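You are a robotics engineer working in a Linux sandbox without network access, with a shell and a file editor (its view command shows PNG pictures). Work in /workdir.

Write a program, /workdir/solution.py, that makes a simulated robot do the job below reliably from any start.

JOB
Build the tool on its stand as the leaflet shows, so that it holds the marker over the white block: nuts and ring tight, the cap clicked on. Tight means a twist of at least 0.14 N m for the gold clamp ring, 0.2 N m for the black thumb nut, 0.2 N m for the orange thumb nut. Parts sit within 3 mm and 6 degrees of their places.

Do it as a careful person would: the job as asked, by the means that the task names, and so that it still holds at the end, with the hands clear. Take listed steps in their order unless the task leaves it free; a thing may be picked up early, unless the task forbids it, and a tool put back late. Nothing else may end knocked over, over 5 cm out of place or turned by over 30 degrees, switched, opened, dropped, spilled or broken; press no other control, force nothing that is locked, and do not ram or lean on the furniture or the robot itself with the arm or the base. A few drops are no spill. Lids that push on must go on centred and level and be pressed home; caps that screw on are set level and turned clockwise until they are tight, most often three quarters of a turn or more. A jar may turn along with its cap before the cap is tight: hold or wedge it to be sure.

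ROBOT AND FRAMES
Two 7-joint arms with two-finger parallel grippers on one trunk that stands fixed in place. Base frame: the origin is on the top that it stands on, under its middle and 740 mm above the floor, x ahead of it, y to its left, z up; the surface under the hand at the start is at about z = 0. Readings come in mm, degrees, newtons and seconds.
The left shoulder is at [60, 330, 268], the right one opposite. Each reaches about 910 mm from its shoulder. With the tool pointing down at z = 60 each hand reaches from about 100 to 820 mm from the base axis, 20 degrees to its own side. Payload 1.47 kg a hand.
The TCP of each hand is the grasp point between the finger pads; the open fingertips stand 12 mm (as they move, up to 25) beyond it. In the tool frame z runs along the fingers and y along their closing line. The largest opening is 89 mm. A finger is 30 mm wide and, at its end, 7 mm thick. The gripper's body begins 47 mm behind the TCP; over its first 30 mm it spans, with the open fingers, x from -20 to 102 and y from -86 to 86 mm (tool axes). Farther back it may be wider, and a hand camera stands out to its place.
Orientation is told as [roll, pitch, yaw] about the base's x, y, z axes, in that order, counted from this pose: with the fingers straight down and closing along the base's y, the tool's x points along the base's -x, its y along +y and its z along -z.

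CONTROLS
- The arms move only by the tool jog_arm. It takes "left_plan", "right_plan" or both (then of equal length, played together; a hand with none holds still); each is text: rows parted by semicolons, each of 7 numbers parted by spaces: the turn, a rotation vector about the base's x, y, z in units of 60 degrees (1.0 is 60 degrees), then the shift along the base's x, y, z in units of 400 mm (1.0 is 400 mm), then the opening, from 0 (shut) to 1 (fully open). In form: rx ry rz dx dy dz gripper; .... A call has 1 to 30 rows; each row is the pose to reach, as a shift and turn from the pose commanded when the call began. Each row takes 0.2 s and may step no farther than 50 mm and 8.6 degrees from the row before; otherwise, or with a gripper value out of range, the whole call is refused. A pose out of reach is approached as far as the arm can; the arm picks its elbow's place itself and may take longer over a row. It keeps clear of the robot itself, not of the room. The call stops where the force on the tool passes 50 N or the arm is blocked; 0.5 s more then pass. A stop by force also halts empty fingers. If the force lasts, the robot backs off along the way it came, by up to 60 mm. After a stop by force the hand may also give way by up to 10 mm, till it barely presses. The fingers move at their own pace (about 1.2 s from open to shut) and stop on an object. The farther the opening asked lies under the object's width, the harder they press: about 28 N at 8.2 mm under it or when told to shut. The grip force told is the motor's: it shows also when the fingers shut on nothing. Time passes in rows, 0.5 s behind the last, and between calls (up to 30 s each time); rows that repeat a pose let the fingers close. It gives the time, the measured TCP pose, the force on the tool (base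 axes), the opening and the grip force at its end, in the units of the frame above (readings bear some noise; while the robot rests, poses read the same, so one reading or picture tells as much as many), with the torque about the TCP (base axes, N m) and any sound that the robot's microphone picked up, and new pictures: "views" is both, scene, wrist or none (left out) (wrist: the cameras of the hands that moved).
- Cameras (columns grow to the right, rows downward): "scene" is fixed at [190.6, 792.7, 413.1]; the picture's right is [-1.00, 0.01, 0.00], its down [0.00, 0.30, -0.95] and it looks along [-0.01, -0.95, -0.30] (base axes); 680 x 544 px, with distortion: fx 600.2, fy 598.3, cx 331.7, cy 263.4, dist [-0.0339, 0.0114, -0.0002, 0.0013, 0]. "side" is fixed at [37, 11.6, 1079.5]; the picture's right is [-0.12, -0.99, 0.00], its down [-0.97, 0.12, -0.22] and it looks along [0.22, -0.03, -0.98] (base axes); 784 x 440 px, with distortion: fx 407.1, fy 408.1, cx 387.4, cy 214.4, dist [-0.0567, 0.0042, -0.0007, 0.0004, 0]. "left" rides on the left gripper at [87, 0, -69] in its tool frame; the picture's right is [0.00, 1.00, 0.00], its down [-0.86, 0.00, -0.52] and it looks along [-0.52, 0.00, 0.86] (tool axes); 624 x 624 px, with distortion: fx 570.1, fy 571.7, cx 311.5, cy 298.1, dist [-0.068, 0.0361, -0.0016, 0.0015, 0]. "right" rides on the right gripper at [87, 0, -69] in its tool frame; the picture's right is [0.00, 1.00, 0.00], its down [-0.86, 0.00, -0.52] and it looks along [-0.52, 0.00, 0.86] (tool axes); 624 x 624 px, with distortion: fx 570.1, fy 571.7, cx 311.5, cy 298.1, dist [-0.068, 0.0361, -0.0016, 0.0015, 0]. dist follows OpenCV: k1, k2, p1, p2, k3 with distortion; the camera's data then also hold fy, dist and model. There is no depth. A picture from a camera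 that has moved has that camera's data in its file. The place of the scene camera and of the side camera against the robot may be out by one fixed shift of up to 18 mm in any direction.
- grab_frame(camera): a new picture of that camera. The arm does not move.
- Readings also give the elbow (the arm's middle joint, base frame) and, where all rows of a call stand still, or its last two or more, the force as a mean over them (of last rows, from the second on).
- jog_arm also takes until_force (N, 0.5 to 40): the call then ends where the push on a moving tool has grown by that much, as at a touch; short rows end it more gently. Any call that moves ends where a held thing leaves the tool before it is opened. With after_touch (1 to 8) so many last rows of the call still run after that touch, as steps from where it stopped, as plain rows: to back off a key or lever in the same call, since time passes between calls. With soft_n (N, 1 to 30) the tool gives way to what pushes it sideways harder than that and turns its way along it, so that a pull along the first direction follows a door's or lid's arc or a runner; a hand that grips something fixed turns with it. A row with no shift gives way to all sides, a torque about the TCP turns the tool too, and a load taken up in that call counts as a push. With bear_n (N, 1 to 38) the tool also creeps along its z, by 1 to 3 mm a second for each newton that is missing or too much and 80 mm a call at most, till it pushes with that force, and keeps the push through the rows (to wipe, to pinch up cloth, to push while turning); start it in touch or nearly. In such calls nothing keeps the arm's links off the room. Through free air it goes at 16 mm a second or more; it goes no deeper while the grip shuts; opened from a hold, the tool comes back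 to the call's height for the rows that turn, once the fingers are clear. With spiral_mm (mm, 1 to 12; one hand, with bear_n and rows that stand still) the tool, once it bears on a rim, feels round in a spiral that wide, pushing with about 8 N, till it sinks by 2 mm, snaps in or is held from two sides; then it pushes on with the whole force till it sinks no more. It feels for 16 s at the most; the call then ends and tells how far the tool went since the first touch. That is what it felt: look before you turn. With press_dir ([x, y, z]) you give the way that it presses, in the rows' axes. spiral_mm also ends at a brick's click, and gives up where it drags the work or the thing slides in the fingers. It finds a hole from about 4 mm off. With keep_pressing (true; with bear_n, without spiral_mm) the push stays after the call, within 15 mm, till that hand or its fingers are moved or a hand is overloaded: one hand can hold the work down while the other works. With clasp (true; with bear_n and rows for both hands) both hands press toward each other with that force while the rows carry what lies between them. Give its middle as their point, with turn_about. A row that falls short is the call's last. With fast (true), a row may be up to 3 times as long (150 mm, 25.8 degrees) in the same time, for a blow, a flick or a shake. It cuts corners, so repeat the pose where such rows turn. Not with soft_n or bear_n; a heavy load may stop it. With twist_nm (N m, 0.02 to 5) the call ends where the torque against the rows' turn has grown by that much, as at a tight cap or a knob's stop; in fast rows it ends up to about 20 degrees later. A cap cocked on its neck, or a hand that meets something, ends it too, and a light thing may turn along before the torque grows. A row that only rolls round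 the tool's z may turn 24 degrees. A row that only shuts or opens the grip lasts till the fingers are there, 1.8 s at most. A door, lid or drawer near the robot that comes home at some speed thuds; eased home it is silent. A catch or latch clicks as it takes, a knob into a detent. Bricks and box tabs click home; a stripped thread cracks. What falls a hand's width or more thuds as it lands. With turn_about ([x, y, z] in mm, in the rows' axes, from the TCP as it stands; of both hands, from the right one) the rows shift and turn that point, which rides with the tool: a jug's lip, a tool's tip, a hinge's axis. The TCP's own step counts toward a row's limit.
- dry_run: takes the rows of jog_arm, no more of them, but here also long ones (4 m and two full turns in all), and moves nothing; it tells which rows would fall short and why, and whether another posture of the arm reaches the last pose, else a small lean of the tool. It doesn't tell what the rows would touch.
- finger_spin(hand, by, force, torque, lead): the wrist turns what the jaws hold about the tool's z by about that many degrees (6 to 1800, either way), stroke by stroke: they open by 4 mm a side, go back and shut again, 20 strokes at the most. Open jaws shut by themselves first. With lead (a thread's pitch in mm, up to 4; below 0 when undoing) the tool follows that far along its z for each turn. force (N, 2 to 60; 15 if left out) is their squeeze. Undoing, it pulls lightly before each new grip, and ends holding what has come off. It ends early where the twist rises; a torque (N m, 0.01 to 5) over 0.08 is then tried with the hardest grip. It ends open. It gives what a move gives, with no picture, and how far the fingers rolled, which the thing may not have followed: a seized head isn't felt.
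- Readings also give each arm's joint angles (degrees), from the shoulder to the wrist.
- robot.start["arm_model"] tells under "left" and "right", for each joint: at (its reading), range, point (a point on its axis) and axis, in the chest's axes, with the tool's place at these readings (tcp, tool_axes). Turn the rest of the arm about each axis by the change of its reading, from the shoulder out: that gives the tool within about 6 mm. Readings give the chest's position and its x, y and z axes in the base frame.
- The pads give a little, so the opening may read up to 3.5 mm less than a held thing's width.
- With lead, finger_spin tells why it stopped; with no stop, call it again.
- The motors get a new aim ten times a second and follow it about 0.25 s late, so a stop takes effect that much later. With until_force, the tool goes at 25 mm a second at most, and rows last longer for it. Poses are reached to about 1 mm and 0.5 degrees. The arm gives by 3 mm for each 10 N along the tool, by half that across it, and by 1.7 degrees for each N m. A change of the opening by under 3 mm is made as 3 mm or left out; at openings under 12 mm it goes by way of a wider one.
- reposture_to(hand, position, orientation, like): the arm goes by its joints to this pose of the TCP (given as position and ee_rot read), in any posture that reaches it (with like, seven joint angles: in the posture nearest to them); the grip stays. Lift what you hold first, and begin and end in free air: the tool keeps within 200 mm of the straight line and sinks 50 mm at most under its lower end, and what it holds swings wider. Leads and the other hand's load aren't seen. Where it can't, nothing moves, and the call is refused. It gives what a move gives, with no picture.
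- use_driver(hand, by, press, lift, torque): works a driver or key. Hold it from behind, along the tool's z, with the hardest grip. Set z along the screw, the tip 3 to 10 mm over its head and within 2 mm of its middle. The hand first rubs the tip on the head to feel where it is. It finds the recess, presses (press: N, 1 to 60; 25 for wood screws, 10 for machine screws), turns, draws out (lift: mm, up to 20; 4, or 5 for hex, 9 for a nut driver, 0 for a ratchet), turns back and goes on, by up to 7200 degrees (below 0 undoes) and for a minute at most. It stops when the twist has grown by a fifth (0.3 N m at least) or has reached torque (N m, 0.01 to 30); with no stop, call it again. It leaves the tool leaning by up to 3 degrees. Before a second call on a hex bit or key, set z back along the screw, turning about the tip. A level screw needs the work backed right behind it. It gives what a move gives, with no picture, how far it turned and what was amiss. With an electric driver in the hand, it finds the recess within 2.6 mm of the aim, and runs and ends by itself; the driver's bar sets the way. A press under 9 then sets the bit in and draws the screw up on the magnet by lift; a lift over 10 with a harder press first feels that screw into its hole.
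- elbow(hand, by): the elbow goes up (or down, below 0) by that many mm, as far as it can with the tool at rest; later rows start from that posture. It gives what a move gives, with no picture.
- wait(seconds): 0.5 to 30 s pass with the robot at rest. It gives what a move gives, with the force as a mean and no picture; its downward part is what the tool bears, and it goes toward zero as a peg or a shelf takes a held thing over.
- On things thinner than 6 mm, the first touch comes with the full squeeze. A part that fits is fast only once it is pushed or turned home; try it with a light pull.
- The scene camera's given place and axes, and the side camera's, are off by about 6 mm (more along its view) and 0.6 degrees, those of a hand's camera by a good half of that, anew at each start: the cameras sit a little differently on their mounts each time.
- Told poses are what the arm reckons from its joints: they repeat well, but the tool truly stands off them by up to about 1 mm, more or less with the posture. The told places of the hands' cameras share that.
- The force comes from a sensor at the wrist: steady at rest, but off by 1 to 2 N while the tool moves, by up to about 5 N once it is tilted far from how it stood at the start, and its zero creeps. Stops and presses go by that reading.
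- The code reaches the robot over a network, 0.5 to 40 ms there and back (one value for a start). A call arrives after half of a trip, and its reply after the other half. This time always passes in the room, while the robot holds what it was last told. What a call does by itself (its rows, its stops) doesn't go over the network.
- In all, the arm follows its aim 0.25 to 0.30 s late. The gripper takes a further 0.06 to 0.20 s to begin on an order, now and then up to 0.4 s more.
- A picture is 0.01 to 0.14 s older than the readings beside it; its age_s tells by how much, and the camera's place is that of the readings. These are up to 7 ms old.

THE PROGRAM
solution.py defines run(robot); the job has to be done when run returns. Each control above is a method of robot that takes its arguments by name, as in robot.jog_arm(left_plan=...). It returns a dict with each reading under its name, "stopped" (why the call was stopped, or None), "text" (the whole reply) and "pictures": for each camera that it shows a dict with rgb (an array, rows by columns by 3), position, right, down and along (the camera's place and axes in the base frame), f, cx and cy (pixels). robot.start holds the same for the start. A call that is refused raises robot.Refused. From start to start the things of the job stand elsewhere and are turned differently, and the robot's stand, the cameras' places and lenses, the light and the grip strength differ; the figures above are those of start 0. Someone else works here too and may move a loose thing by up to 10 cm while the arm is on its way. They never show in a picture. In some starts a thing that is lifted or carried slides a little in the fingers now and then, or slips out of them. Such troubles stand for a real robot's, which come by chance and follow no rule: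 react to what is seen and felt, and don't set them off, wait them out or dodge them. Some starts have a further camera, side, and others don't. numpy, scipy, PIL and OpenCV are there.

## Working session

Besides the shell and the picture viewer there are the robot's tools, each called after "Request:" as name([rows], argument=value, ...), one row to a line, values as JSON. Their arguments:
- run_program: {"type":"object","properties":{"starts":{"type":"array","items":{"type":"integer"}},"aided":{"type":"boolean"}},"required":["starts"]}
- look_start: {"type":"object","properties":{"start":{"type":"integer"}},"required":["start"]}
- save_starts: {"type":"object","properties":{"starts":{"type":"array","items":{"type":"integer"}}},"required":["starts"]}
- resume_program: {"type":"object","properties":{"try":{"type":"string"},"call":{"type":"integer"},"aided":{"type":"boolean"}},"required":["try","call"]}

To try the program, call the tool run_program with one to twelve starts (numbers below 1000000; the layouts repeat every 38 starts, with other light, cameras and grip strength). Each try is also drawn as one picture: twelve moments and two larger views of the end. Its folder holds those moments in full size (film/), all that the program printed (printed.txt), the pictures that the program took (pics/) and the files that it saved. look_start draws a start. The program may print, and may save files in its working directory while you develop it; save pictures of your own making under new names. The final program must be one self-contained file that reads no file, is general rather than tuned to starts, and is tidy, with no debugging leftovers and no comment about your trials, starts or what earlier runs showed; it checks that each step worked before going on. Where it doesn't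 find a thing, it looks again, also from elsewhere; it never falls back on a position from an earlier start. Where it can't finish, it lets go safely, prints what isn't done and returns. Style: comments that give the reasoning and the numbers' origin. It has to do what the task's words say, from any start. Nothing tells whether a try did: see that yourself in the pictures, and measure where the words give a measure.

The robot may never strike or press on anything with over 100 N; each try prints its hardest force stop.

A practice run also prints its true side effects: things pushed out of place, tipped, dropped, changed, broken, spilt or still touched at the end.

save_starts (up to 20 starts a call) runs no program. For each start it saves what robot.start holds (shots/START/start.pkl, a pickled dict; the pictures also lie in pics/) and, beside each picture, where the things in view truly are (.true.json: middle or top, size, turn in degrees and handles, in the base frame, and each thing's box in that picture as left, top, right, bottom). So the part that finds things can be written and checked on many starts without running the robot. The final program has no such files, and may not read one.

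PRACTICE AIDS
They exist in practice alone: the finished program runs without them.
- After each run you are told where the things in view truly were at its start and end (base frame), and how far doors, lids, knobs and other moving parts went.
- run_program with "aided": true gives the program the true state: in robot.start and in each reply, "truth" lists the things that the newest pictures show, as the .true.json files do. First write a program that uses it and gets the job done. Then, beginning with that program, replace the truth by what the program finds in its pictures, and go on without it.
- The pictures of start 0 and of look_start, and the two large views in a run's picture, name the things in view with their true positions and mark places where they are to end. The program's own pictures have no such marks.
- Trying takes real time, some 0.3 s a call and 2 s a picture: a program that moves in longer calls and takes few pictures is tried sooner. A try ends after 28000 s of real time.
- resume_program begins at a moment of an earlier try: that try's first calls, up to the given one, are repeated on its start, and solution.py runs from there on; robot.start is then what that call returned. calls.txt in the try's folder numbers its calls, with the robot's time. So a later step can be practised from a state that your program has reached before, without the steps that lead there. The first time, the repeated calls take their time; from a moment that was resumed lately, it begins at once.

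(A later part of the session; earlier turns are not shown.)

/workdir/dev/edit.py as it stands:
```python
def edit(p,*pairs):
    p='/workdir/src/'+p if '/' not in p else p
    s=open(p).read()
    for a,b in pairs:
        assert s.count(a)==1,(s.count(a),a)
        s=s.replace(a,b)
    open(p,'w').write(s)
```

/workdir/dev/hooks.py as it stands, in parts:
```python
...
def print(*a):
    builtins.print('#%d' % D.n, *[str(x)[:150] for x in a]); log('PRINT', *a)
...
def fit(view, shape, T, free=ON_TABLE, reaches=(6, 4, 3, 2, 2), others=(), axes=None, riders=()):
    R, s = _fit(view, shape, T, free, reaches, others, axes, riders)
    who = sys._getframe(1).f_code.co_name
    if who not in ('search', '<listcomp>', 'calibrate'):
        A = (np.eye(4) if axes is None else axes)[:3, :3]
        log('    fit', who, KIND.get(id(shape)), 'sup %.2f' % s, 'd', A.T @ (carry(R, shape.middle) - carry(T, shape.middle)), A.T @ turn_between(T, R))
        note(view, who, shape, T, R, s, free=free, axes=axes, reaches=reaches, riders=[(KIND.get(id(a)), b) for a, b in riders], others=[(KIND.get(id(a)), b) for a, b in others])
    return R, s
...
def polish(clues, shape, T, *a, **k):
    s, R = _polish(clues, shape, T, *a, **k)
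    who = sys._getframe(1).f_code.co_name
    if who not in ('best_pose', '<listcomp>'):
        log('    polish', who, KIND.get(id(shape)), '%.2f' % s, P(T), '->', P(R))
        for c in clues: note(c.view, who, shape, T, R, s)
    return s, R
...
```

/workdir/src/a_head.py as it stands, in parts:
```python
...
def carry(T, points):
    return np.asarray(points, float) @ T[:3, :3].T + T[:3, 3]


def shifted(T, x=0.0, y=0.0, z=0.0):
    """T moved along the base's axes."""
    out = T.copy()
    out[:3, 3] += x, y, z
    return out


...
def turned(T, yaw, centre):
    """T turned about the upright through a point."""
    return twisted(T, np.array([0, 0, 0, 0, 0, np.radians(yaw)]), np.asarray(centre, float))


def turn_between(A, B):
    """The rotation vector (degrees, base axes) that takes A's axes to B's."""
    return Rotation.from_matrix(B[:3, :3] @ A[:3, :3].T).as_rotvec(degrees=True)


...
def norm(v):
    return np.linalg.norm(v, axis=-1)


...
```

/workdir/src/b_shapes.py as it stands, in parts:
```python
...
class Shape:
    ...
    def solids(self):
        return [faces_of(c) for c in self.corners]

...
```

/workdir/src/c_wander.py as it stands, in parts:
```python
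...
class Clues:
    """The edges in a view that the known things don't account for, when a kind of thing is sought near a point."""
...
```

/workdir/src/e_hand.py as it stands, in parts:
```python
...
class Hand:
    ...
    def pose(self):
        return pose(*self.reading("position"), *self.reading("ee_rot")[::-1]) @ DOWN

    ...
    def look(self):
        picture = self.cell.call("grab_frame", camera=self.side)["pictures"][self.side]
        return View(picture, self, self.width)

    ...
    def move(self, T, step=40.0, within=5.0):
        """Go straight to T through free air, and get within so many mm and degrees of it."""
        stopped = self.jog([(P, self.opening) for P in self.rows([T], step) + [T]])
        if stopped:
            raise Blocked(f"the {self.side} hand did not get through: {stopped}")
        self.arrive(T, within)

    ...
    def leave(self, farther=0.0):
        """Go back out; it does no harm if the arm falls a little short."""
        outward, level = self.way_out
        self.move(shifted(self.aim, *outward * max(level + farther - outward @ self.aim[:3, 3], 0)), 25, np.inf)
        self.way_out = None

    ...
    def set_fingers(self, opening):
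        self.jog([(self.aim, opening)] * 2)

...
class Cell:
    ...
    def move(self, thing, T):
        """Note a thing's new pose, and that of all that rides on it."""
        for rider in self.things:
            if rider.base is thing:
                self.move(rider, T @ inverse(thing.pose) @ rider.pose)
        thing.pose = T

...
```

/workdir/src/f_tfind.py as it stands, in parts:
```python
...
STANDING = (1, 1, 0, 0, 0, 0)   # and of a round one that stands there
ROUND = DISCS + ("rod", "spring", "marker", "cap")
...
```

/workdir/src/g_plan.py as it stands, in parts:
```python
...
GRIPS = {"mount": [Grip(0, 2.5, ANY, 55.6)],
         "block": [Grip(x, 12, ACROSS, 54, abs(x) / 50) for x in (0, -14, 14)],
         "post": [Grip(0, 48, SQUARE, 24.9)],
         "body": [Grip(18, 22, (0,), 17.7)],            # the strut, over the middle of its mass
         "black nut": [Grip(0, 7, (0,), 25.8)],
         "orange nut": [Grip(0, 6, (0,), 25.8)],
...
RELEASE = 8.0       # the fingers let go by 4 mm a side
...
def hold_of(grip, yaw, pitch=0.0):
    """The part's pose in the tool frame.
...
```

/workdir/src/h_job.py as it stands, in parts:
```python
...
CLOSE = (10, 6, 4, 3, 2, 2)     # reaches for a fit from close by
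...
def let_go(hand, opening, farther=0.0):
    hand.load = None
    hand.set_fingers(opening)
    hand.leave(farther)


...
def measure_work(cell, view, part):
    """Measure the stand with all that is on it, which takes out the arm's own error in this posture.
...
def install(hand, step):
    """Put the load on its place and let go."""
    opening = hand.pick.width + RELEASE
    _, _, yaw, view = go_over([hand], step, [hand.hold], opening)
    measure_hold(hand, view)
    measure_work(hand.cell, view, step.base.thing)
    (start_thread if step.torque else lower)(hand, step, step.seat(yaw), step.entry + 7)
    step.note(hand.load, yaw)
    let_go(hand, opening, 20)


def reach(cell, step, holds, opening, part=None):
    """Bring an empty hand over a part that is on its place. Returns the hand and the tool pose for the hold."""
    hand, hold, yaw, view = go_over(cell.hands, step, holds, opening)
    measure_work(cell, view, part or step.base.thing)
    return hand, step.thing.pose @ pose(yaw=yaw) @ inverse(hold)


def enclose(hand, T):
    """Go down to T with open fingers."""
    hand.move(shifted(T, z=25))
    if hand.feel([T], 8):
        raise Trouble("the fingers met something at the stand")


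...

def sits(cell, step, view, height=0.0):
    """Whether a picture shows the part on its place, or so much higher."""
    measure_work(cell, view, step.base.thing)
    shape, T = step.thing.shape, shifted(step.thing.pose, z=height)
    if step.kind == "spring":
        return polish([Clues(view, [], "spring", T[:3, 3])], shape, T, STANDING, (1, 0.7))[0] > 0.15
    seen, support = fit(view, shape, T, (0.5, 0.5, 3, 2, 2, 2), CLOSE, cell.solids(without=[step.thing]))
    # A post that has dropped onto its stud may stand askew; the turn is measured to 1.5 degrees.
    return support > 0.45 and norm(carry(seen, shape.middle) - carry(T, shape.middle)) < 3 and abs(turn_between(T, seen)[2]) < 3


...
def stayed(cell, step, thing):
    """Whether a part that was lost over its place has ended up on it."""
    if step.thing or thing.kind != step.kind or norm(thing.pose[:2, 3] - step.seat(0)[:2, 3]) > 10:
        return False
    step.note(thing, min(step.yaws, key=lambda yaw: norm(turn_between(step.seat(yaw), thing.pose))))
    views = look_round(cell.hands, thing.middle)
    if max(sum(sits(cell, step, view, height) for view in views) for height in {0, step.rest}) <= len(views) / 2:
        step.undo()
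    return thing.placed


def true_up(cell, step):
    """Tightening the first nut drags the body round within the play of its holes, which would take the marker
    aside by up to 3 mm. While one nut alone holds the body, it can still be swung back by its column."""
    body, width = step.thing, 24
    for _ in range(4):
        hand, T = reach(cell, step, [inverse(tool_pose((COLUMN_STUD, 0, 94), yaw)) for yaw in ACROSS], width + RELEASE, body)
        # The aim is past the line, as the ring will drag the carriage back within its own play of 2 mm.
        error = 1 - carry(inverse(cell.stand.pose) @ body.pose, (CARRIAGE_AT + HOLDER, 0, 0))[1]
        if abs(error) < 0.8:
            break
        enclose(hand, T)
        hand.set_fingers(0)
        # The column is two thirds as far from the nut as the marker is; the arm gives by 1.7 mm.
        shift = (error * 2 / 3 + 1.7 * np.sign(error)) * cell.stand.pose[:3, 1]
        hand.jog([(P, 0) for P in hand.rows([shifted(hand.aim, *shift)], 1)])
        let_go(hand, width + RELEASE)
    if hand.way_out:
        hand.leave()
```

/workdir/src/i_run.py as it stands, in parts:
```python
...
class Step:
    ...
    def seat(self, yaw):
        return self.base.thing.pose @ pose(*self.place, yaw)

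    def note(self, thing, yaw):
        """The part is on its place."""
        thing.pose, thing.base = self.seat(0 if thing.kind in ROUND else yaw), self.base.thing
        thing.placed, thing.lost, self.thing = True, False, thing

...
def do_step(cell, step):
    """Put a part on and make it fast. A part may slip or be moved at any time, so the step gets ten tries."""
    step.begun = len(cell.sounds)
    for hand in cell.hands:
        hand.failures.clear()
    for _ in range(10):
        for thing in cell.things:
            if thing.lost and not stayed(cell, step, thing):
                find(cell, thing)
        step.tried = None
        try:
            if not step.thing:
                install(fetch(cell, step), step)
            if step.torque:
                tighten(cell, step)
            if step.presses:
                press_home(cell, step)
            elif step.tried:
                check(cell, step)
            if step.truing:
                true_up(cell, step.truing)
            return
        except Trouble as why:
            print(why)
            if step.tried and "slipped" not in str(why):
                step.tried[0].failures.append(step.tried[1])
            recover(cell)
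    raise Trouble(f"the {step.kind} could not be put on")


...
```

```bash
cd /workdir && ls runs/051*; cat dev/mk.py; cat dev/l.sh; cat src/f_tfind.py
```

```text
runs/051_start81:
calls.txt
film
film.png
fits.pkl
log.txt
pics
printed.txt
solution.py
state_0.pkl
state_1.pkl
state_2.pkl
state_3.pkl
state_end.pkl
state_find135.pkl
state_find206.pkl
truth.pkl

runs/051_start85:
calls.txt
film
film.png
fits.pkl
log.txt
pics
printed.txt
solution.py
state_0.pkl
state_1.pkl
state_2.pkl
state_3.pkl
state_end.pkl
state_find154.pkl
state_find200.pkl
state_find221.pkl
state_find302.pkl
state_find343.pkl
state_find44.pkl
truth.pkl

runs/051_start90:
calls.txt
film
film.png
fits.pkl
log.txt
pics
printed.txt
solution.py
state_0.pkl
state_1.pkl
state_2.pkl
state_3.pkl
state_end.pkl
state_find117.pkl
state_find191.pkl
truth.pkl

runs/051_start92:
calls.txt
film
film.png
fits.pkl
log.txt
pics
printed.txt
solution.py
state_0.pkl
state_1.pkl
state_2.pkl
state_3.pkl
state_end.pkl
state_find153.pkl
state_find171.pkl
state_find190.pkl
state_find223.pkl
state_find273.pkl
state_find302.pkl
truth.pkl
"""mk.py runner [last] [state.pkl]"""
import sys,glob,base64,ast,pickle
src=''.join(open(f).read() for f in sorted(glob.glob('/workdir/src/[a-y]_*.py')))+open('/workdir/dev/hooks.py').read()
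last=int(sys.argv[2]) if len(sys.argv)>2 else 99
st=base64.b64encode(open(sys.argv[3],'rb').read()).decode() if len(sys.argv)>3 else ''
if st: print('resume at call',pickle.load(open(sys.argv[3],'rb'))['n'])
src+=f'\nLAST={last}\nSTATE={st!r}\n'+open('/workdir/dev/'+sys.argv[1]).read()
ast.parse(src); open('/workdir/solution.py','w').write(src)
#!/bin/bash
# l.sh run from to [grep -v pattern]: compact log between two call numbers
awk "/#$2 /{f=1} /#$3 /{f=0} f" /workdir/runs/$1/log.txt | grep -v "genexpr${4:+\|$4}" | sed 's/head pan,tilt: \[[^]]*\]//; s/, /,/g; s/stopped in row/STOP/; s/(left hand): //; s/(right hand): //; s/the force on the tool changed by as.*/force/; s/; the commanded pose.*//' | ( [ -z "$M" ] && sed 's/ M \[[^]]*\]//' || cat ) | ( [ -z "$Q" ] && sed 's/ q [-0-9,]*//' || cat ) | cut -c1-${W:-200}


# ---------------------------------------------------------------- things that have moved

FLAT = (1, 1, 0, 0, 0, 1)       # the freedoms of a thing that lies on a level top
STANDING = (1, 1, 0, 0, 0, 0)   # and of a round one that stands there
ROUND = DISCS + ("rod", "spring", "marker", "cap")


def clues_to(cell, views, thing, near, matching=True):
    """A broad part may lean on the easel, and is too big to match anything that is printed there."""
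    unmasked = ("walls", "easel") if matching and thing.kind in BROAD else ("walls",)
    known = [other for other in cell.known(without=[thing]) if other.kind not in unmasked]
    return [Clues(view, known, thing.kind, near) for view in views]


def least_likeness(kind):
    """Chance matches reach 0.2, and 0.3 for the two plain lines of a rod; a spring's outline is ragged."""
    return {"rod": 0.36, "spring": 0.22}.get(kind, 0.35)


def leads(cell, clues, near):
    """The places at which the views show something unexplained, likeliest first, each with its number of views."""
    across = np.arange(-260, 261, 5)
    heights = (5, 16, 28, 45, 70, 100) if len(clues) > 1 else (8,)
    grid = np.stack(np.meshgrid(near[0] + across, near[1] + across, heights), -1).reshape(-1, 3)
    grid = grid[cell.on_bench(grid)]
    strangeness, shown = np.array([clue.strangeness(grid) for clue in clues]).swapaxes(0, 1)
    views = shown.sum(0)
    # What only one view shows is taken to lie on the table.
    merit = (np.sqrt(strangeness).sum(0) / (views + 0.3)) ** 2 * ((views > 1) | (grid[:, 2] < 10))
    found = []
    while merit.max(initial=0) > 0.08 and len(found) < 6:
        best = merit.argmax()
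        found.append((merit[best], grid[best], views[best]))
        merit[norm(grid[:, :2] - grid[best, :2]) < 35] = 0
    return found


def slots_near(cell, kind, point, distance):
    """The poses in which this kind of part stands in the rack, as far as they are near a point in plan."""
    slots = [cell.all_of("rack")[0].pose @ pose(x, 0, z) for other, x, z in IN_RACK if other == kind]
    return [slot for slot in slots if norm(slot[:2, 3] - point[:2]) < distance]


def slot_of(cell, kind, T):
    """The slot of the rack that holds a part with this pose, or None."""
    ends = [T, T @ pose(z=2 * SHAPES[kind].middle[2], pitch=180)][:1 + (kind in EITHER_END)]
    return next((slot for end in ends for slot in slots_near(cell, kind, end[:3, 3], 8)
                 if tilt_of(end) < 25 and end[2, 3] < slot[2, 3] + 40), None)


def settle(cell, clues, thing, T):
    """Note a pose that was found. Most fallen parts are back in the rack, or lie flat or stand upright on
    the table, the stand or the rack; that fixes their pose better than pictures do."""
    kind, shape, rack = thing.kind, thing.shape, cell.all_of("rack")[0]
    middle = carry(T, shape.middle)
    if kind in EITHER_END and T[2, 2] < 0:
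        T = centred(shape, T @ pose(pitch=180), middle)
    if kind in ROUND:
        T = centred(shape, pose(yaw=np.degrees(np.arctan2(T[1, 2], T[0, 2])), pitch=tilt_of(T)), middle)
    rest = slot = slot_of(cell, kind, T)
    if slot is None:
        rest = centred(shape, nearest_rest(kind, T), middle)
        low = carry(rest, shape.skin)[:, 2].min()
        rest = shifted(rest, z=min((0, PLATE_TOP, 20), key=lambda level: abs(level - low)) - low)
    rest_score, rest = polish(clues, shape, rest, FLAT, (1.4, 1, 0.7))
    T = rest if abs(tilt_of(T) - tilt_of(rest)) < 15 and rest_score > 0.85 * likeness(clues, shape, T) else T
    if kind == "block" and tilt_of(T) < 25 and sum(striped_end(clue.view, T) for clue in clues) < 0:
        T = T @ pose(yaw=180)
    thing.pose, thing.base, thing.lost = T, None if slot is None else rack, False


def find(cell, thing):
    """Find a part that has fallen or was moved: look round where it was last, follow up whatever
    looks strange, and go over the whole bench from there outward."""
    last = np.r_[thing.middle[:2], 10]
    spots = np.array([(x, y, 10) for x in range(60, 700, 190) for y in range(-900, 901, 200)], float)
    spots = spots[cell.on_bench(spots)]
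    queue = [(1.0, last, 3)] + [(0.12 - norm(spot - last) / 5000, spot, 1) for spot in spots if norm(spot - last) > 110]
    checked, visits = [], 0
    while queue and visits < 12:
        _, point, count = queue.pop(int(np.argmax([merit for merit, _, _ in queue])))
        if any(norm(point[:2] - other[:2]) < 35 for other in checked):
            continue
        visits += count > 1
        views = look_round(cell.hands, point, count)
        if not views:
            continue
        clues, matches = clues_to(cell, views, thing, point), []
        homes = [(1, carry(slot, thing.shape.middle), len(views)) for slot in slots_near(cell, thing.kind, point, 75)]
        for merit, lead, shown in homes + leads(cell, clues_to(cell, views, thing, point, matching=False), point):
            # Three views with the part well inside them give its pose; any other lead needs its own looks.
            if shown > 1 and norm(lead[:2] - point[:2]) < 75:
                score, T = best_pose(clues, thing.kind, lead)
                # The rack hides half of what stands in it, and a match just there is hardly chance.
                matches.append((score + 0.12 * (T is not None and slot_of(cell, thing.kind, T) is not None), T))
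                if matches[-1][0] > 0.55:
                    break
            else:
                queue.append((merit, lead, 3))
        score, T = max(matches, key=lambda match: match[0], default=(0.0, None))
        if score > least_likeness(thing.kind):
            settle(cell, clues, thing, T)
            return
        checked += [point] * (count > 1)
    raise Trouble(f"the {thing.kind} can't be found")


def relocate(cell, view, thing, least):
    """Measure a loose thing again from close by. With less support than the least, it counts as lost."""
    others, before = cell.solids(without=[thing]), thing.pose
    upright = tilt_of(before) < 1
    if thing.base:      # the rack shows better than the thin, shiny things in it
        rack = thing.base
        T, support = fit(view, rack.shape, rack.pose, reaches=(16, 10, 6, 3, 2, 2), others=cell.solids(without=[rack]))
        if support > 0.6:
            cell.move(rack, T)
        if thing.kind in ("marker", "cap") and upright:
            T, support = fit(view, thing.shape, thing.pose, (1, 1, 0.05, 1, 1, 0.01), (16, 10, 6, 3, 2, 2), others)
            thing.pose = T if support > 0.5 else thing.pose
    elif thing.kind in TOP_FACES and upright:
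        T, support = fit(view, thing.shape, before, reaches=(12, 8, 5, 3, 2, 2), others=others)
        if support < 0.6 and before[2, 3] < 1:
            support, T = max([(support, T), *search(view, thing.kind, before[:2, 3], 30, others=others)], key=lambda f: f[0])
        # A round or square part may have been measured in another of its like turns.
        period = 1e-6 if thing.kind in ROUND else {"post": 90, "mount": 180}.get(thing.kind, 360)
        thing.lost = support < least
        thing.pose = before if thing.lost else T @ pose(yaw=period * round(wrap(yaw_of(before) - yaw_of(T)) / period))
    else:
        score, T = polish(clues_to(cell, [view], thing, thing.middle), thing.shape, before,
                          STANDING if upright and thing.kind in ROUND else FLAT)
        thing.lost = score < least * least_likeness(thing.kind)
        thing.pose = before if thing.lost else T
    if thing.lost:
        raise Trouble(f"the {thing.kind} is not where it was")
```

```bash
cd /workdir && cat dev/edit.py && sed -n '/^def post_shape/,/^def /p;/^def mount_shape/,/^def /p' src/b_shapes.py && cp src/h_job.py /tmp/h_job_051.py && cp src/i_run.py /tmp/i_run_051.py && cat > /tmp/ed.py <<'EOF'
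import sys; sys.path.insert(0,'/workdir/dev')
from edit import edit
edit('/workdir/src/h_job.py',
('''def sits(cell, step, view, height=0.0):
    """Whether a picture shows the part on its place, or so much higher."""
    measure_work(cell, view, step.base.thing)
    shape, T = step.thing.shape, shifted(step.thing.pose, z=height)
    if step.kind == "spring":
        return polish([Clues(view, [], "spring", T[:3, 3])], shape, T, STANDING, (1, 0.7))[0] > 0.15
    seen, support = fit(view, shape, T, (0.5, 0.5, 3, 2, 2, 2), CLOSE, cell.solids(without=[step.thing]))
    # A post that has dropped onto its stud may stand askew; the turn is measured to 1.5 degrees.
    return support > 0.45 and norm(carry(seen, shape.middle) - carry(T, shape.middle)) < 3 and abs(turn_between(T, seen)[2]) < 3
''',
'''def seen_near(cell, view, thing, T):
    """Fit a part at the stand, starting from T. A post may stand at any turn on its stud."""
    return max((fit(view, thing.shape, T @ pose(yaw=yaw), (0.5, 0.5, 3, 2, 2, 2), CLOSE, cell.solids(without=[thing]))
                for yaw in (range(-40, 50, 10) if thing.kind == "post" else (0,))), key=lambda f: f[1])


def sits(cell, step, view, height=0.0):
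    """Whether a picture shows the part on its place, or so much higher."""
    measure_work(cell, view, step.base.thing)
    shape, T = step.thing.shape, shifted(step.thing.pose, z=height)
    if step.kind == "spring":
        return polish([Clues(view, [], "spring", T[:3, 3])], shape, T, STANDING, (1, 0.7))[0] > 0.15
    seen, support = seen_near(cell, view, step.thing, T)
    return support > 0.45 and norm(carry(seen, shape.middle) - carry(T, shape.middle)) < 3
'''),
('''    step.note(thing, min(step.yaws, key=lambda yaw: norm(turn_between(step.seat(yaw), thing.pose))))
''','''    step.note(thing)
'''),
('''    step.note(hand.load, yaw)
''','''    step.note(hand.load)
'''),
('''def true_up(cell, step):
''','''def square_up(cell, step):
    """A post that has dropped onto its stud stands askew. It would jam if it were lifted, so it is turned where it is."""
    post, grip = step.thing, GRIPS["post"][0]
    for _ in range(4):
        hand, T = reach(cell, step, [hold_of(grip, 0)], grip.width + 2 * RELEASE)
        askew = turn_between(post.pose, seen_near(cell, hand.look(), post, post.pose)[0])[2]
        if abs(askew) < 2.5:        # the turn is measured to 1.5 degrees
            return hand.leave()
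        enclose(hand, turned(T, askew, T[:3, 3]))
        hand.set_fingers(0)
        hand.move(T)
        let_go(hand, grip.width + RELEASE)
    print(f"a post may still stand {abs(askew):.0f} degrees askew")


def true_up(cell, step):
'''))
edit('/workdir/src/i_run.py',
('''    def note(self, thing, yaw):
        """The part is on its place."""
        thing.pose, thing.base = self.seat(0 if thing.kind in ROUND else yaw), self.base.thing
''','''    def note(self, thing):
        """The part is on its place; it looks the same at each of the yaws."""
        thing.pose, thing.base = self.seat(0), self.base.thing
'''),
('''            if step.truing:
''','''            if step.kind == "post":
                square_up(cell, step)
            if step.truing:
'''))
EOF
python /tmp/ed.py && grep -n "\.note(" src/*.py dev/hooks.py dev/r*.py; cat dev/hooks.py | head -120
```

```text
def edit(p,*pairs):
    p='/workdir/src/'+p if '/' not in p else p
    s=open(p).read()
    for a,b in pairs:
        assert s.count(a)==1,(s.count(a),a)
        s=s.replace(a,b)
    open(p,'w').write(s)
def mount_shape():
    s = Shape()
    s.cylinder(0, 0, 27.8, 0, 9.9, top=0.5, foot=0.5)
    s.cylinder(0, 0, 24.5, 20, 24.3, foot=0)
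    s.box(-11.05, 11.05, -8.05, 8.05, 24.3, 33.2, foot=0.5)          # the key for the block
    return s


def block_shape():
def post_shape():
    """A 25 mm profile with a slot in each face and a bore."""
    s = Shape(1.2)
    for quarter, y in itertools.product(range(4), (-1, 1)):
        T = pose(yaw=90 * quarter)
        for a, b, weight in (((12.45, 3 * y, 75), (12.45, 11.4 * y, 75), 1),
                             ((12.45, 3 * y, 0), (12.45, 11.4 * y, 0), 0.3),
                             ((7.15, 0, 75), (7.15, 2.6 * y, 75), 1),
                             ((7.15, 2.9 * y, 75), (10.2, 5.6 * y, 75), 1),
                             ((12.45, 3 * y, 0), (12.45, 3 * y, 75), 0.25),
                             ((12.45, 11.4 * y, 0), (12.45, 11.4 * y, 75), 0.25)):
            s.line(*carry(T, [a, b]), weight)
    s.circle(0, 0, 75, 3.15)
    s.corners.append(np.r_[rectangle(-12.45, 12.45, -11.4, 11.4, 0), rectangle(-11.4, 11.4, -12.45, 12.45, 0),
                           rectangle(-12.45, 12.45, -11.4, 11.4, 75), rectangle(-11.4, 11.4, -12.45, 12.45, 75)])
    return s


BAR_HOLES = (-84.6, -29.6)  # along the body, whose x runs from the bar to the foot
ROD_HOLE = (78.4, 14.0)
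COLUMN_STUD = 57.4
BODY_AT = STUDS[0] - BAR_HOLES[0]       # along the stand


def body_shape():
src/h_job.py:259:    step.note(hand.load)
src/h_job.py:369:    step.note(thing)

# ---- development hooks
import pickle, time, base64, traceback, sys, io, builtins
np.set_printoptions(precision=2, suppress=True, linewidth=220)
class D: n = 0; cell = None; file = None; fits = []; t0 = time.time(); looks = []; truth = {}; robot = None; steps = []; model = None; cams = {}; before = None
def log(*a):
    if D.file is None: D.file = open('log.txt', 'w')
    builtins.print(*[round(float(x), 2) if isinstance(x, (float, np.floating)) else x for x in a], file=D.file, flush=True)
def print(*a):
    builtins.print('#%d' % D.n, *[str(x)[:150] for x in a]); log('PRINT', *a)
def P(T):
    return None if T is None else '[%.1f %.1f %.1f y%.1f t%.1f]' % (*T[:3, 3], yaw_of(T), tilt_of(T))
_call = Cell.call
def _logged_call(self, control, **k):
    D.cell = self
    if D.before: k = D.before(self, control, k)
    try: r = _call(self, control, **k)
    except Trouble as e:
        D.n += 1; log('  #%d' % D.n, control, 'REFUSED', e); raise
    D.n += 1
    side = k.get('hand') or k.get('camera') or ('left' if 'left_plan' in k else 'right')
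    if control == 'grab_frame':
        if 'truth' in r: D.truth[D.n] = r['truth']
        log('  #%d look %s' % (D.n, side)); return r
    extra = {a: b for a, b in k.items() if not a.endswith('_plan') and a not in ('views', 'hand', 'position', 'orientation', 'like', 'press_dir')}
    if control == 'dry_run': log('  #%d dry' % D.n, r['text'][:200]); return r
    known = ('time_s', 'chest', 'left_', 'right_')
    more = [l for l in r['text'].split('\n') if l and not l.startswith(known) and 'joints allow' not in l]
    log('  #%d t%.0f/%.0f %s %s' % (D.n, r['time_s'], time.time() - D.t0, control[:3], side[0]), len(k.get(side + '_plan', '').split(';')), extra or '', r[side + '_position'], r[side + '_ee_rot'],
        'F', r[side + '_force'], 'M', r[side + '_torque'], 'w', r[side + '_grip_width'], r[side + '_gripper_force'], 'q', ','.join('%.0f' % x for x in r[side + '_joint angles']), *more)
    return r
Cell.call = _logged_call
_look = Hand.look
def _numbered_look(self):
    v = _look(self); v.n = D.n; D.looks.append(D.n); D.cams[D.n] = (self.side, self.mount.copy(), v.opening, v.tool[:3, 3].copy()); return v
Hand.look = _numbered_look
KIND = {id(s): k for k, s in SHAPES.items()}
def note(view, who, shape, T0, T, s, **more):
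    D.fits.append(dict(n=getattr(view, 'n', 0), side=view.hand.side, mount=view.hand.mount.copy(), opening=view.opening, who=who, kind=KIND.get(id(shape)), T0=T0, T=T, sup=s, **{'riders': [], 'others': [], **more}))
_fit = fit
def fit(view, shape, T, free=ON_TABLE, reaches=(6, 4, 3, 2, 2), others=(), axes=None, riders=()):
    R, s = _fit(view, shape, T, free, reaches, others, axes, riders)
    who = sys._getframe(1).f_code.co_name
    if who not in ('search', '<listcomp>', 'calibrate'):
        A = (np.eye(4) if axes is None else axes)[:3, :3]
        log('    fit', who, KIND.get(id(shape)), 'sup %.2f' % s, 'd', A.T @ (carry(R, shape.middle) - carry(T, shape.middle)), A.T @ turn_between(T, R))
        note(view, who, shape, T, R, s, free=free, axes=axes, reaches=reaches, riders=[(KIND.get(id(a)), b) for a, b in riders], others=[(KIND.get(id(a)), b) for a, b in others])
    return R, s
_search = search
def search(view, kind, around, radius, count=4, others=()):
    r = _search(view, kind, around, radius, count, others)
    if radius < 300:
        log('    search', kind, radius, [(round(float(s), 2), (T[:2, 3] - around).round(1).tolist()) for s, T in r])
        for s, T in r[:1]: note(view, 'search', SHAPES[kind], T, T, s, others=[(KIND.get(id(a)), b) for a, b in others])
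    return r
_polish = polish
def polish(clues, shape, T, *a, **k):
    s, R = _polish(clues, shape, T, *a, **k)
    who = sys._getframe(1).f_code.co_name
    if who not in ('best_pose', '<listcomp>'):
        log('    polish', who, KIND.get(id(shape)), '%.2f' % s, P(T), '->', P(R))
        for c in clues: note(c.view, who, shape, T, R, s)
    return s, R
_best_pose = best_pose
def best_pose(clues, kind, centre):
    s, T = _best_pose(clues, kind, centre); log('    best_pose', kind, centre, '%.2f' % s, P(T))
    for c in clues if T is not None else (): note(c.view, 'best%d' % len(D.fits), SHAPES[kind], T, T, s)
    return s, T
_leads = leads
def leads(*a):
    r = _leads(*a); log('    leads', [(round(float(m), 2), p.round().tolist(), int(v)) for m, p, v in r]); return r
_plan = plan
def plan(cell, step, starts, relays=None):
    if relays is not None: return _plan(cell, step, starts, relays)
    t = time.time(); r = cost, thing, pick, spot = _plan(cell, step, starts)
    log('  PLAN %s cost %.1f (%.1fs)' % (step.kind, cost, time.time() - t), *(() if pick is None else (pick.hand.side, 'pick %.1f pitch %d graze %s open %.0f' % (pick.cost, pick.pitch, pick.grazing, pick.opening), 'thing', P(thing.pose), 'spot', P(spot))))
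    return r
def _announce(name):
    f = globals()[name]
    def g(*a, **k):
        log(' >', name, *[getattr(x, 'kind', '') for x in a if hasattr(x, 'kind')]); return f(*a, **k)
    globals()[name] = g
for _name in ('find', 'set_down', 'install', 'tighten', 'press_home', 'check', 'true_up', 'recover', 'lower'): _announce(_name)
_find = find
def find(cell, thing):
    snapshot(cell, D.steps, 'find%d' % D.n)
    _find(cell, thing); log('  FOUND', thing.kind, P(thing.pose), 'middle', thing.middle, 'in rack' * bool(thing.base)); builtins.print('#%d found' % D.n, thing.kind, P(thing.pose))
CLASSES = {c.__name__: c for c in (Thing, Step, Hand, Cell, Pick, Arm)}
class Saver(pickle.Pickler):
    def persistent_id(self, o):
        if isinstance(o, type) and CLASSES.get(o.__name__) is o: return 'c', o.__name__
        if isinstance(o, Shape): return 's', KIND[id(o)]
        if o is D.robot: return 'r', 0
class Loader(pickle.Unpickler):
    def persistent_load(self, p):
        return CLASSES[p[1]] if p[0] == 'c' else SHAPES[p[1]] if p[0] == 's' else D.robot
def snapshot(cell, steps, name):
    keep = cell.readings; cell.readings = {k: v for k, v in keep.items() if k not in ('pictures', 'truth')}
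    f = io.BytesIO(); Saver(f).dump((cell, [{k: s.__dict__[k] for k in ('thing', 'turned', 'begun')} for s in steps])); cell.readings = keep
    pickle.dump(dict(n=D.n, blob=f.getvalue(), done=getattr(D, 'done', 0)), open('state_%s.pkl' % name, 'wb'))
    pickle.dump((D.fits, D.looks, D.cams), open('fits.pkl', 'wb')); pickle.dump(D.truth, open('truth.pkl', 'wb'))
def restore(robot, st):
    D.robot = robot; cell, saved = Loader(io.BytesIO(st['blob'])).load()
    steps = leaflet(cell.stand)
    for s, d in zip(steps, saved): s.__dict__.update(d)
    D.n, D.done = st['n'], st['done']
    return cell, steps
```

```bash
cd /workdir && sed -i "s/'true_up', 'recover'/'true_up', 'square_up', 'recover'/" dev/hooks.py && python dev/mk.py r3.py 4
```

```text
(no output)
```

Request:
run_program(starts=[85,92,90,81])

```text
start 85: the program ran to its end; ended at 311 s after 165 calls; force stops 0; side effects: none; picture: runs/052_start85/film.png
truly, at the start (base frame, mm): block mount middle [39.0, -118.0, 17.0], turned 42.0 degrees; white sample block middle [193.0, -539.0, 21.0], turned -16.0 degrees; profile post middle [264.0, 90.0, 38.0], turned 124.0 degrees; profile post middle [344.0, 16.0, 38.0], turned 119.0 degrees; tool body middle [103.0, 123.0, 54.0], turned 77.0 degrees; guide rod middle [377.0, -294.0, 52.0], turned -93.0 degrees; coil spring middle [375.0, -368.0, 37.0], turned -93.0 degrees; guide rod middle [375.0, -334.0, 52.0], turned -93.0 degrees; coil spring middle [373.0, -403.0, 37.0], turned -93.0 degrees; marker carriage middle [515.0, -372.0, 18.0], turned -94.0 degrees; green spring plate middle [252.0, -382.0, 6.0], turned 80.0 degrees; tracing marker middle [370.0, -478.0, 84.0], turned -93.0 degrees; black thumb nut middle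 [377.0, -143.0, 8.0], turned 47.0 degrees; black thumb nut middle [97.0, -35.0, 8.0], turned -55.0 degrees; orange thumb nut middle [391.0, 153.0, 8.0], turned -116.0 degrees; gold clamp ring middle [313.0, -605.0, 8.0], turned -49.0 degrees
truly, at the end (base frame, mm): block mount middle [240.0, -200.0, 29.0], turned 90.0 degrees; white sample block middle [240.0, -200.0, 57.0], turned -90.0 degrees; profile post middle [240.0, 1.0, 50.0], turned 90.0 degrees; profile post middle [239.0, -55.0, 50.0], turned -180.0 degrees; tool body middle [103.0, 123.0, 54.0], turned 77.0 degrees; guide rod middle [377.0, -294.0, 52.0], turned -93.0 degrees; coil spring middle [375.0, -368.0, 37.0], turned -93.0 degrees; guide rod middle [375.0, -334.0, 52.0], turned -93.0 degrees; coil spring middle [373.0, -403.0, 37.0], turned -93.0 degrees; marker carriage middle [515.0, -372.0, 18.0], turned -94.0 degrees; green spring plate middle [252.0, -382.0, 6.0], turned 80.0 degrees; tracing marker middle [370.0, -478.0, 84.0], turned -93.0 degrees; black thumb nut middle [377.0, -143.0, 8.0], turned 47.0 degrees; black thumb nut middle [97.0, -35.0, 8.0], turned -55.0 degrees; orange thumb nut middle [391.0, 153.0, 8.0], turned -116.0 degrees; gold clamp ring middle [313.0, -605.0, 8.0], turned -49.0 degrees
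#95 twist -10
#97 the post slipped (staged)
#137 twist 22
#139 the post slipped (staged)
#165 built

start 92: the program ran to its end; ended at 384 s after 212 calls; force stops 0; side effects: none; picture: runs/052_start92/film.png
truly, at the start (base frame, mm): block mount middle [153.0, -189.0, 17.0], turned 89.0 degrees; white sample block middle [133.0, -529.0, 21.0], turned -77.0 degrees; profile post middle [413.0, 291.0, 38.0], turned 62.0 degrees; profile post middle [387.0, 130.0, 38.0], turned 72.0 degrees; tool body middle [130.0, 67.0, 54.0], turned -94.0 degrees; guide rod middle [430.0, -187.0, 52.0], turned -85.0 degrees; coil spring middle [437.0, -261.0, 37.0], turned -85.0 degrees; guide rod middle [433.0, -227.0, 52.0], turned -85.0 degrees; coil spring middle [440.0, -296.0, 37.0], turned -85.0 degrees; marker carriage middle [269.0, -300.0, 18.0], turned 79.0 degrees; green spring plate middle [178.0, -332.0, 6.0], turned 90.0 degrees; tracing marker middle [446.0, -371.0, 84.0], turned -85.0 degrees; black thumb nut middle [264.0, 177.0, 8.0], turned 4.0 degrees; black thumb nut middle [370.0, -64.0, 8.0], turned 36.0 degrees; orange thumb nut middle [316.0, 296.0, 8.0], turned -130.0 degrees; gold clamp ring middle [462.0, -511.0, 8.0], turned -161.0 degrees
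truly, at the end (base frame, mm): block mount middle [290.0, -150.0, 29.0], turned -91.0 degrees; white sample block middle [290.0, -150.0, 57.0], turned -91.0 degrees; profile post middle [290.0, -4.0, 50.0], turned 90.0 degrees; profile post middle [290.0, 50.0, 50.0], turned -90.0 degrees; tool body middle [130.0, 67.0, 54.0], turned -94.0 degrees; guide rod middle [430.0, -187.0, 52.0], turned -85.0 degrees; coil spring middle [437.0, -261.0, 37.0], turned -85.0 degrees; guide rod middle [433.0, -227.0, 52.0], turned -85.0 degrees; coil spring middle [440.0, -296.0, 37.0], turned -85.0 degrees; marker carriage middle [269.0, -300.0, 18.0], turned 79.0 degrees; green spring plate middle [178.0, -332.0, 6.0], turned 90.0 degrees; tracing marker middle [446.0, -371.0, 84.0], turned -85.0 degrees; black thumb nut middle [264.0, 177.0, 8.0], turned 4.0 degrees; black thumb nut middle [370.0, -64.0, 8.0], turned 36.0 degrees; orange thumb nut middle [316.0, 296.0, 8.0], turned -130.0 degrees; gold clamp ring middle [462.0, -511.0, 8.0], turned -161.0 degrees
#130 twist -20
#147 the post slipped (staged)
#186 twist 8
#188 the post slipped (staged)
#212 built

start 90: the program ran to its end; ended at 324 s after 170 calls; force stops 0; side effects: none; picture: runs/052_start90/film.png
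truly, at the start (base frame, mm): block mount middle [152.0, 5.0, 17.0], turned 80.0 degrees; white sample block middle [253.0, -234.0, 21.0], turned -114.0 degrees; profile post middle [162.0, 137.0, 38.0], turned -144.0 degrees; profile post middle [404.0, 344.0, 38.0], turned -34.0 degrees; tool body middle [413.0, 179.0, 54.0], turned 77.0 degrees; guide rod middle [365.0, -166.0, 52.0], turned -78.0 degrees; coil spring middle [382.0, -238.0, 37.0], turned -78.0 degrees; guide rod middle [374.0, -205.0, 52.0], turned -78.0 degrees; coil spring middle [390.0, -272.0, 37.0], turned -78.0 degrees; marker carriage middle [160.0, -129.0, 18.0], turned 157.0 degrees; green spring plate middle [610.0, -171.0, 6.0], turned -125.0 degrees; tracing marker middle [405.0, -346.0, 84.0], turned -78.0 degrees; black thumb nut middle [133.0, 74.0, 8.0], turned 93.0 degrees; black thumb nut middle [212.0, 89.0, 8.0], turned -5.0 degrees; orange thumb nut middle [145.0, 259.0, 8.0], turned -86.0 degrees; gold clamp ring middle [265.0, -386.0, 8.0], turned 22.0 degrees
truly, at the end (base frame, mm): block mount middle [290.0, -50.0, 29.0], turned 90.0 degrees; white sample block middle [290.0, -50.0, 57.0], turned -89.0 degrees; profile post middle [290.0, 95.0, 50.0], turned -90.0 degrees; profile post middle [290.0, 150.0, 50.0], turned -180.0 degrees; tool body middle [413.0, 179.0, 54.0], turned 77.0 degrees; guide rod middle [365.0, -166.0, 52.0], turned -78.0 degrees; coil spring middle [382.0, -238.0, 37.0], turned -78.0 degrees; guide rod middle [374.0, -205.0, 52.0], turned -78.0 degrees; coil spring middle [390.0, -272.0, 37.0], turned -78.0 degrees; marker carriage middle [160.0, -129.0, 18.0], turned 157.0 degrees; green spring plate middle [610.0, -171.0, 6.0],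 turned -125.0 degrees; tracing marker middle [405.0, -346.0, 84.0], turned -78.0 degrees; black thumb nut middle [133.0, 74.0, 8.0], turned 93.0 degrees; black thumb nut middle [212.0, 89.0, 8.0], turned -5.0 degrees; orange thumb nut middle [145.0, 259.0, 8.0], turned -86.0 degrees; gold clamp ring middle [265.0, -386.0, 8.0], turned 22.0 degrees
#107 twist -10
#109 the post slipped (staged)
#144 twist 22
#146 the post slipped (staged)
#170 built

start 81: the program ran to its end; ended at 464 s after 267 calls; force stops 0; side effects: none; picture: runs/052_start81/film.png
truly, at the start (base frame, mm): block mount middle [301.0, -388.0, 17.0], turned -68.0 degrees; white sample block middle [410.0, -519.0, 21.0], turned -76.0 degrees; profile post middle [295.0, 245.0, 38.0], turned 55.0 degrees; profile post middle [459.0, -104.0, 38.0], turned 1.0 degrees; tool body middle [134.0, 147.0, 54.0], turned -73.0 degrees; guide rod middle [424.0, -238.0, 52.0], turned -88.0 degrees; coil spring middle [428.0, -312.0, 37.0], turned -88.0 degrees; guide rod middle [426.0, -278.0, 52.0], turned -88.0 degrees; coil spring middle [430.0, -347.0, 37.0], turned -88.0 degrees; marker carriage middle [430.0, -7.0, 18.0], turned -170.0 degrees; green spring plate middle [442.0, -167.0, 6.0], turned 118.0 degrees; tracing marker middle [432.0, -422.0, 84.0], turned -88.0 degrees; black thumb nut middle [471.0, 119.0, 8.0], turned 31.0 degrees; black thumb nut middle [336.0, 152.0, 8.0], turned 108.0 degrees; orange thumb nut middle [457.0, 227.0, 8.0], turned -93.0 degrees; gold clamp ring middle [191.0, -489.0, 8.0], turned 120.0 degrees
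truly, at the end (base frame, mm): block mount middle [290.0, -150.0, 29.0], turned 90.0 degrees; white sample block middle [289.0, -150.0, 57.0], turned -90.0 degrees; profile post middle [290.0, -5.0, 50.0], turned 90.0 degrees; profile post middle [290.0, 49.0, 50.0], turned 0.0 degrees; tool body middle [134.0, 147.0, 54.0], turned -73.0 degrees; guide rod middle [424.0, -238.0, 52.0], turned -88.0 degrees; coil spring middle [428.0, -312.0, 37.0], turned -88.0 degrees; guide rod middle [426.0, -278.0, 52.0], turned -88.0 degrees; coil spring middle [430.0, -347.0, 37.0], turned -88.0 degrees; marker carriage middle [430.0, -7.0, 18.0], turned -170.0 degrees; green spring plate middle [442.0, -167.0, 6.0], turned 118.0 degrees; tracing marker middle [432.0, -422.0, 84.0], turned -88.0 degrees; black thumb nut middle [471.0, 119.0, 8.0], turned 31.0 degrees; black thumb nut middle [336.0, 152.0, 8.0], turned 108.0 degrees; orange thumb nut middle [457.0, 227.0, 8.0], turned -93.0 degrees; gold clamp ring middle [191.0, -489.0, 8.0], turned 120.0 degrees
#48 the mount is not where it was
#57 found mount [302.7 -306.3 0.0 y113.1 t0.0]
#127 the mount does not go in
#204 twist 5
#206 the post slipped (staged)
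#241 twist -40
#243 the post slipped (staged)
#267 built
```

```bash
cd /workdir && W=170 dev/l.sh 052_start81 206 267 "fit measure_work\|fit <" | grep -v "fit " | head -70
```

```text
  #206 t354/501 jog l 18 {'until_force': 6} [290.1,49.8,84.5] [0.3,0.3,95.1] F [0.1,0.3,0.2] w 24.8 27.8 STOP 17 force
PRINT the post slipped (staged)
 > recover
  #207 t355/504 jog l 2  [290.1,49.8,84.5] [0.3,0.3,95.1] F [-0.1,0.1,-0.3] w 32.4 0.1
  #208 t357/506 jog l 7  [290.2,50.1,219.9] [0.3,0.0,95.1] F [0.0,0.2,-0.5] w 32.4 0.1
  #209 t359/509 jog l 2  [290.2,50.0,219.6] [0.3,0.0,95.1] F [0.0,0.1,-0.4] w 88.7 0.0
  #210 t363/513 rep l 1  [290.1,128.8,254.4] [0.1,0.0,-90.2] F [0.2,0.3,-0.4] w 88.7 0.1
  #211 look left
  #212 t369/519 rep l 1  [210.6,49.9,254.5] [-0.1,0.0,0.0] F [0.1,0.3,-0.2] w 88.7 0.1
  #213 look left
  #214 t373/525 rep l 1  [368.9,49.7,253.8] [0.1,0.0,179.9] F [0.1,-0.1,-0.3] w 88.7 0.1
  #215 look left
 > square_up post
  #216 t377/534 jog l 2  [368.8,49.8,253.9] [0.1,0.0,179.8] F [0.1,0.0,-0.2] w 41.2 0.1
  #217 t380/536 rep l 1  [290.7,50.4,219.9] [-0.2,-0.2,90.1] F [0.2,0.1,-0.1] w 41.2 0.0
  #218 look left
  #219 look left
  #220 t382/542 jog l 4  [289.9,49.6,110.4] [0.1,0.2,93.8] F [0.0,0.1,-0.1] w 41.2 0.1
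  #221 t384/544 jog l 7 {'until_force': 8} [290.1,49.3,84.9] [0.1,0.2,93.8] F [-0.1,0.3,-0.1] w 41.2 0.1
  #222 t385/547 jog l 2  [290.1,49.4,85.0] [0.1,0.1,93.8] F [-0.1,0.4,-0.1] w 24.8 28.5
  #223 t386/549 jog l 2  [290.2,49.3,85.0] [0.2,0.2,89.9] F [0.1,0.3,0.1] w 24.8 27.9
  #224 t387/550 jog l 2  [290.2,49.3,84.9] [0.2,0.2,89.9] F [0.0,0.4,-0.1] w 32.4 0.1
  #225 t389/552 jog l 7  [289.9,50.2,219.7] [0.1,0.2,89.9] F [0.0,0.2,-0.2] w 32.4 0.0
  #226 t391/553 jog l 2  [289.9,50.2,219.6] [0.2,0.2,89.9] F [0.1,0.1,-0.2] w 41.2 0.0
  #227 t395/557 rep l 1  [289.7,49.6,219.8] [0.1,0.0,-89.9] F [0.3,0.0,-0.3] w 41.2 0.1
  #228 look left
  #229 look left
  #230 t397/562 jog l 2  [289.6,49.6,219.8] [0.1,0.0,-90.0] F [0.1,0.1,-0.2] w 41.2 0.0
STEP 3 post at call 230
  PLAN post cost 0.7 (0.2s) left pick 0.7 pitch 0 graze False open 41 thing [296.2 245.4 0.0 y54.7 t0.0] spot None
  #231 t402/567 rep l 1  [295.8,245.6,188.0] [-0.1,0.2,54.9] F [0.1,0.0,0.0] w 41.2 0.1
  #232 look left
  #233 t404/571 jog l 4  [294.7,245.7,105.3] [-0.1,0.2,54.9] F [0.1,0.1,-0.4] w 41.2 0.1
  #234 look left
  #235 t405/573 jog l 2  [294.9,245.2,105.0] [-0.1,0.2,54.5] F [0.1,0.2,-0.2] w 41.2 0.0
  #236 t407/576 jog l 8 {'until_force': 8} [295.2,245.4,73.2] [-0.1,0.2,54.5] F [0.3,0.0,-0.1] w 41.2 0.0
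  #237 t409/578 jog l 2  [295.2,245.4,73.2] [-0.1,0.2,54.5] F [0.2,0.1,-0.1] w 24.8 27.7
  #238 look left
  #239 t411/583 jog l 6  [295.0,245.3,188.2] [-0.1,0.2,54.5] F [0.3,0.4,-0.8] w 24.8 27.3
 > install post
  #240 t413/588 rep l 1  [289.9,-5.3,219.9] [-0.2,0.0,89.9] F [0.3,0.2,-0.7] w 24.8 28.0
  #241 look left
PRINT twist -40
 > lower post
  #242 t415/591 jog l 6  [290.2,-5.8,189.8] [-0.2,0.1,50.2] F [0.1,0.1,-0.6] w 24.8 27.8
  #243 t422/602 jog l 18 {'until_force': 6} [290.7,-5.2,85.0] [-0.1,0.1,50.2] F [0.1,0.5,0.3] w 24.8 27.9 STOP 18 force
PRINT the post slipped (staged)
 > recover
  #244 t423/603 jog l 2  [290.7,-5.2,85.0] [-0.1,0.1,50.2] F [0.2,0.3,-0.2] w 32.8 0.0
  #245 t425/605 jog l 7  [289.5,-5.7,220.5] [-0.1,0.1,50.2] F [0.1,0.0,-0.2] w 32.8 0.0
  #246 t427/607 jog l 2  [289.6,-5.6,220.1] [-0.1,0.1,50.2] F [0.0,0.2,-0.2] w 88.7 0.0
  #247 t429/609 rep l 1  [221.2,34.2,253.9] [0.1,-0.1,-30.2] F [0.3,0.1,0.0] w 88.7 0.1
  #248 look left
  #249 t435/616 rep l 1  [329.8,63.0,254.0] [-0.1,-0.1,-119.9] F [0.0,0.0,-0.2] w 88.7 0.2
  #250 look left
  #251 t439/621 rep l 1  [250.2,-74.2,254.4] [-0.1,-0.1,60.1] F [0.2,0.0,-0.1] w 88.7 0.1
  #252 look left
 > square_up post
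  #253 t444/630 jog l 2  [250.4,-74.1,254.3] [-0.1,-0.1,60.2] F [0.1,0.3,-0.2] w 41.2 0.1
  #254 t449/635 rep l 1  [289.9,-4.7,219.9] [0.0,-0.2,-90.2] F [-0.1,-0.1,-0.1] w 41.2 0.0
  #255 look left
  #256 look left
  #257 t451/640 jog l 6  [290.2,-5.3,109.8] [0.2,0.0,-129.7] F [0.0,0.1,0.0] w 41.2 0.0
  #258 t453/641 jog l 7 {'until_force': 8} [290.2,-4.5,84.7] [0.2,0.0,-129.6] F [0.2,0.1,-0.2] w 41.2 0.0
  #259 t455/643 jog l 2  [290.2,-4.6,84.7] [0.2,0.1,-129.6] F [0.1,0.1,0.1] w 24.8 27.3
  #260 t457/645 jog l 6  [290.3,-5.0,84.7] [0.1,0.1,-90.2] F [-0.1,0.1,0.1] w 24.8 27.6
  #261 t458/646 jog l 2  [290.4,-5.0,84.6] [0.1,0.1,-90.3] F [0.1,0.1,0.0] w 32.8 0.1
  #262 t460/648 jog l 7  [290.2,-5.5,220.3] [0.2,0.0,-90.3] F [-0.1,0.1,0.2] w 32.8 0.1
  #263 t461/649 jog l 2  [290.2,-5.1,219.8] [0.1,0.1,-90.3] F [0.2,0.1,-0.3] w 40.9 0.0
  #264 t462/650 rep l 1  [290.2,-5.1,219.8] [0.1,0.1,-90.3] F [0.2,0.1,-0.1] w 40.9 0.0
```

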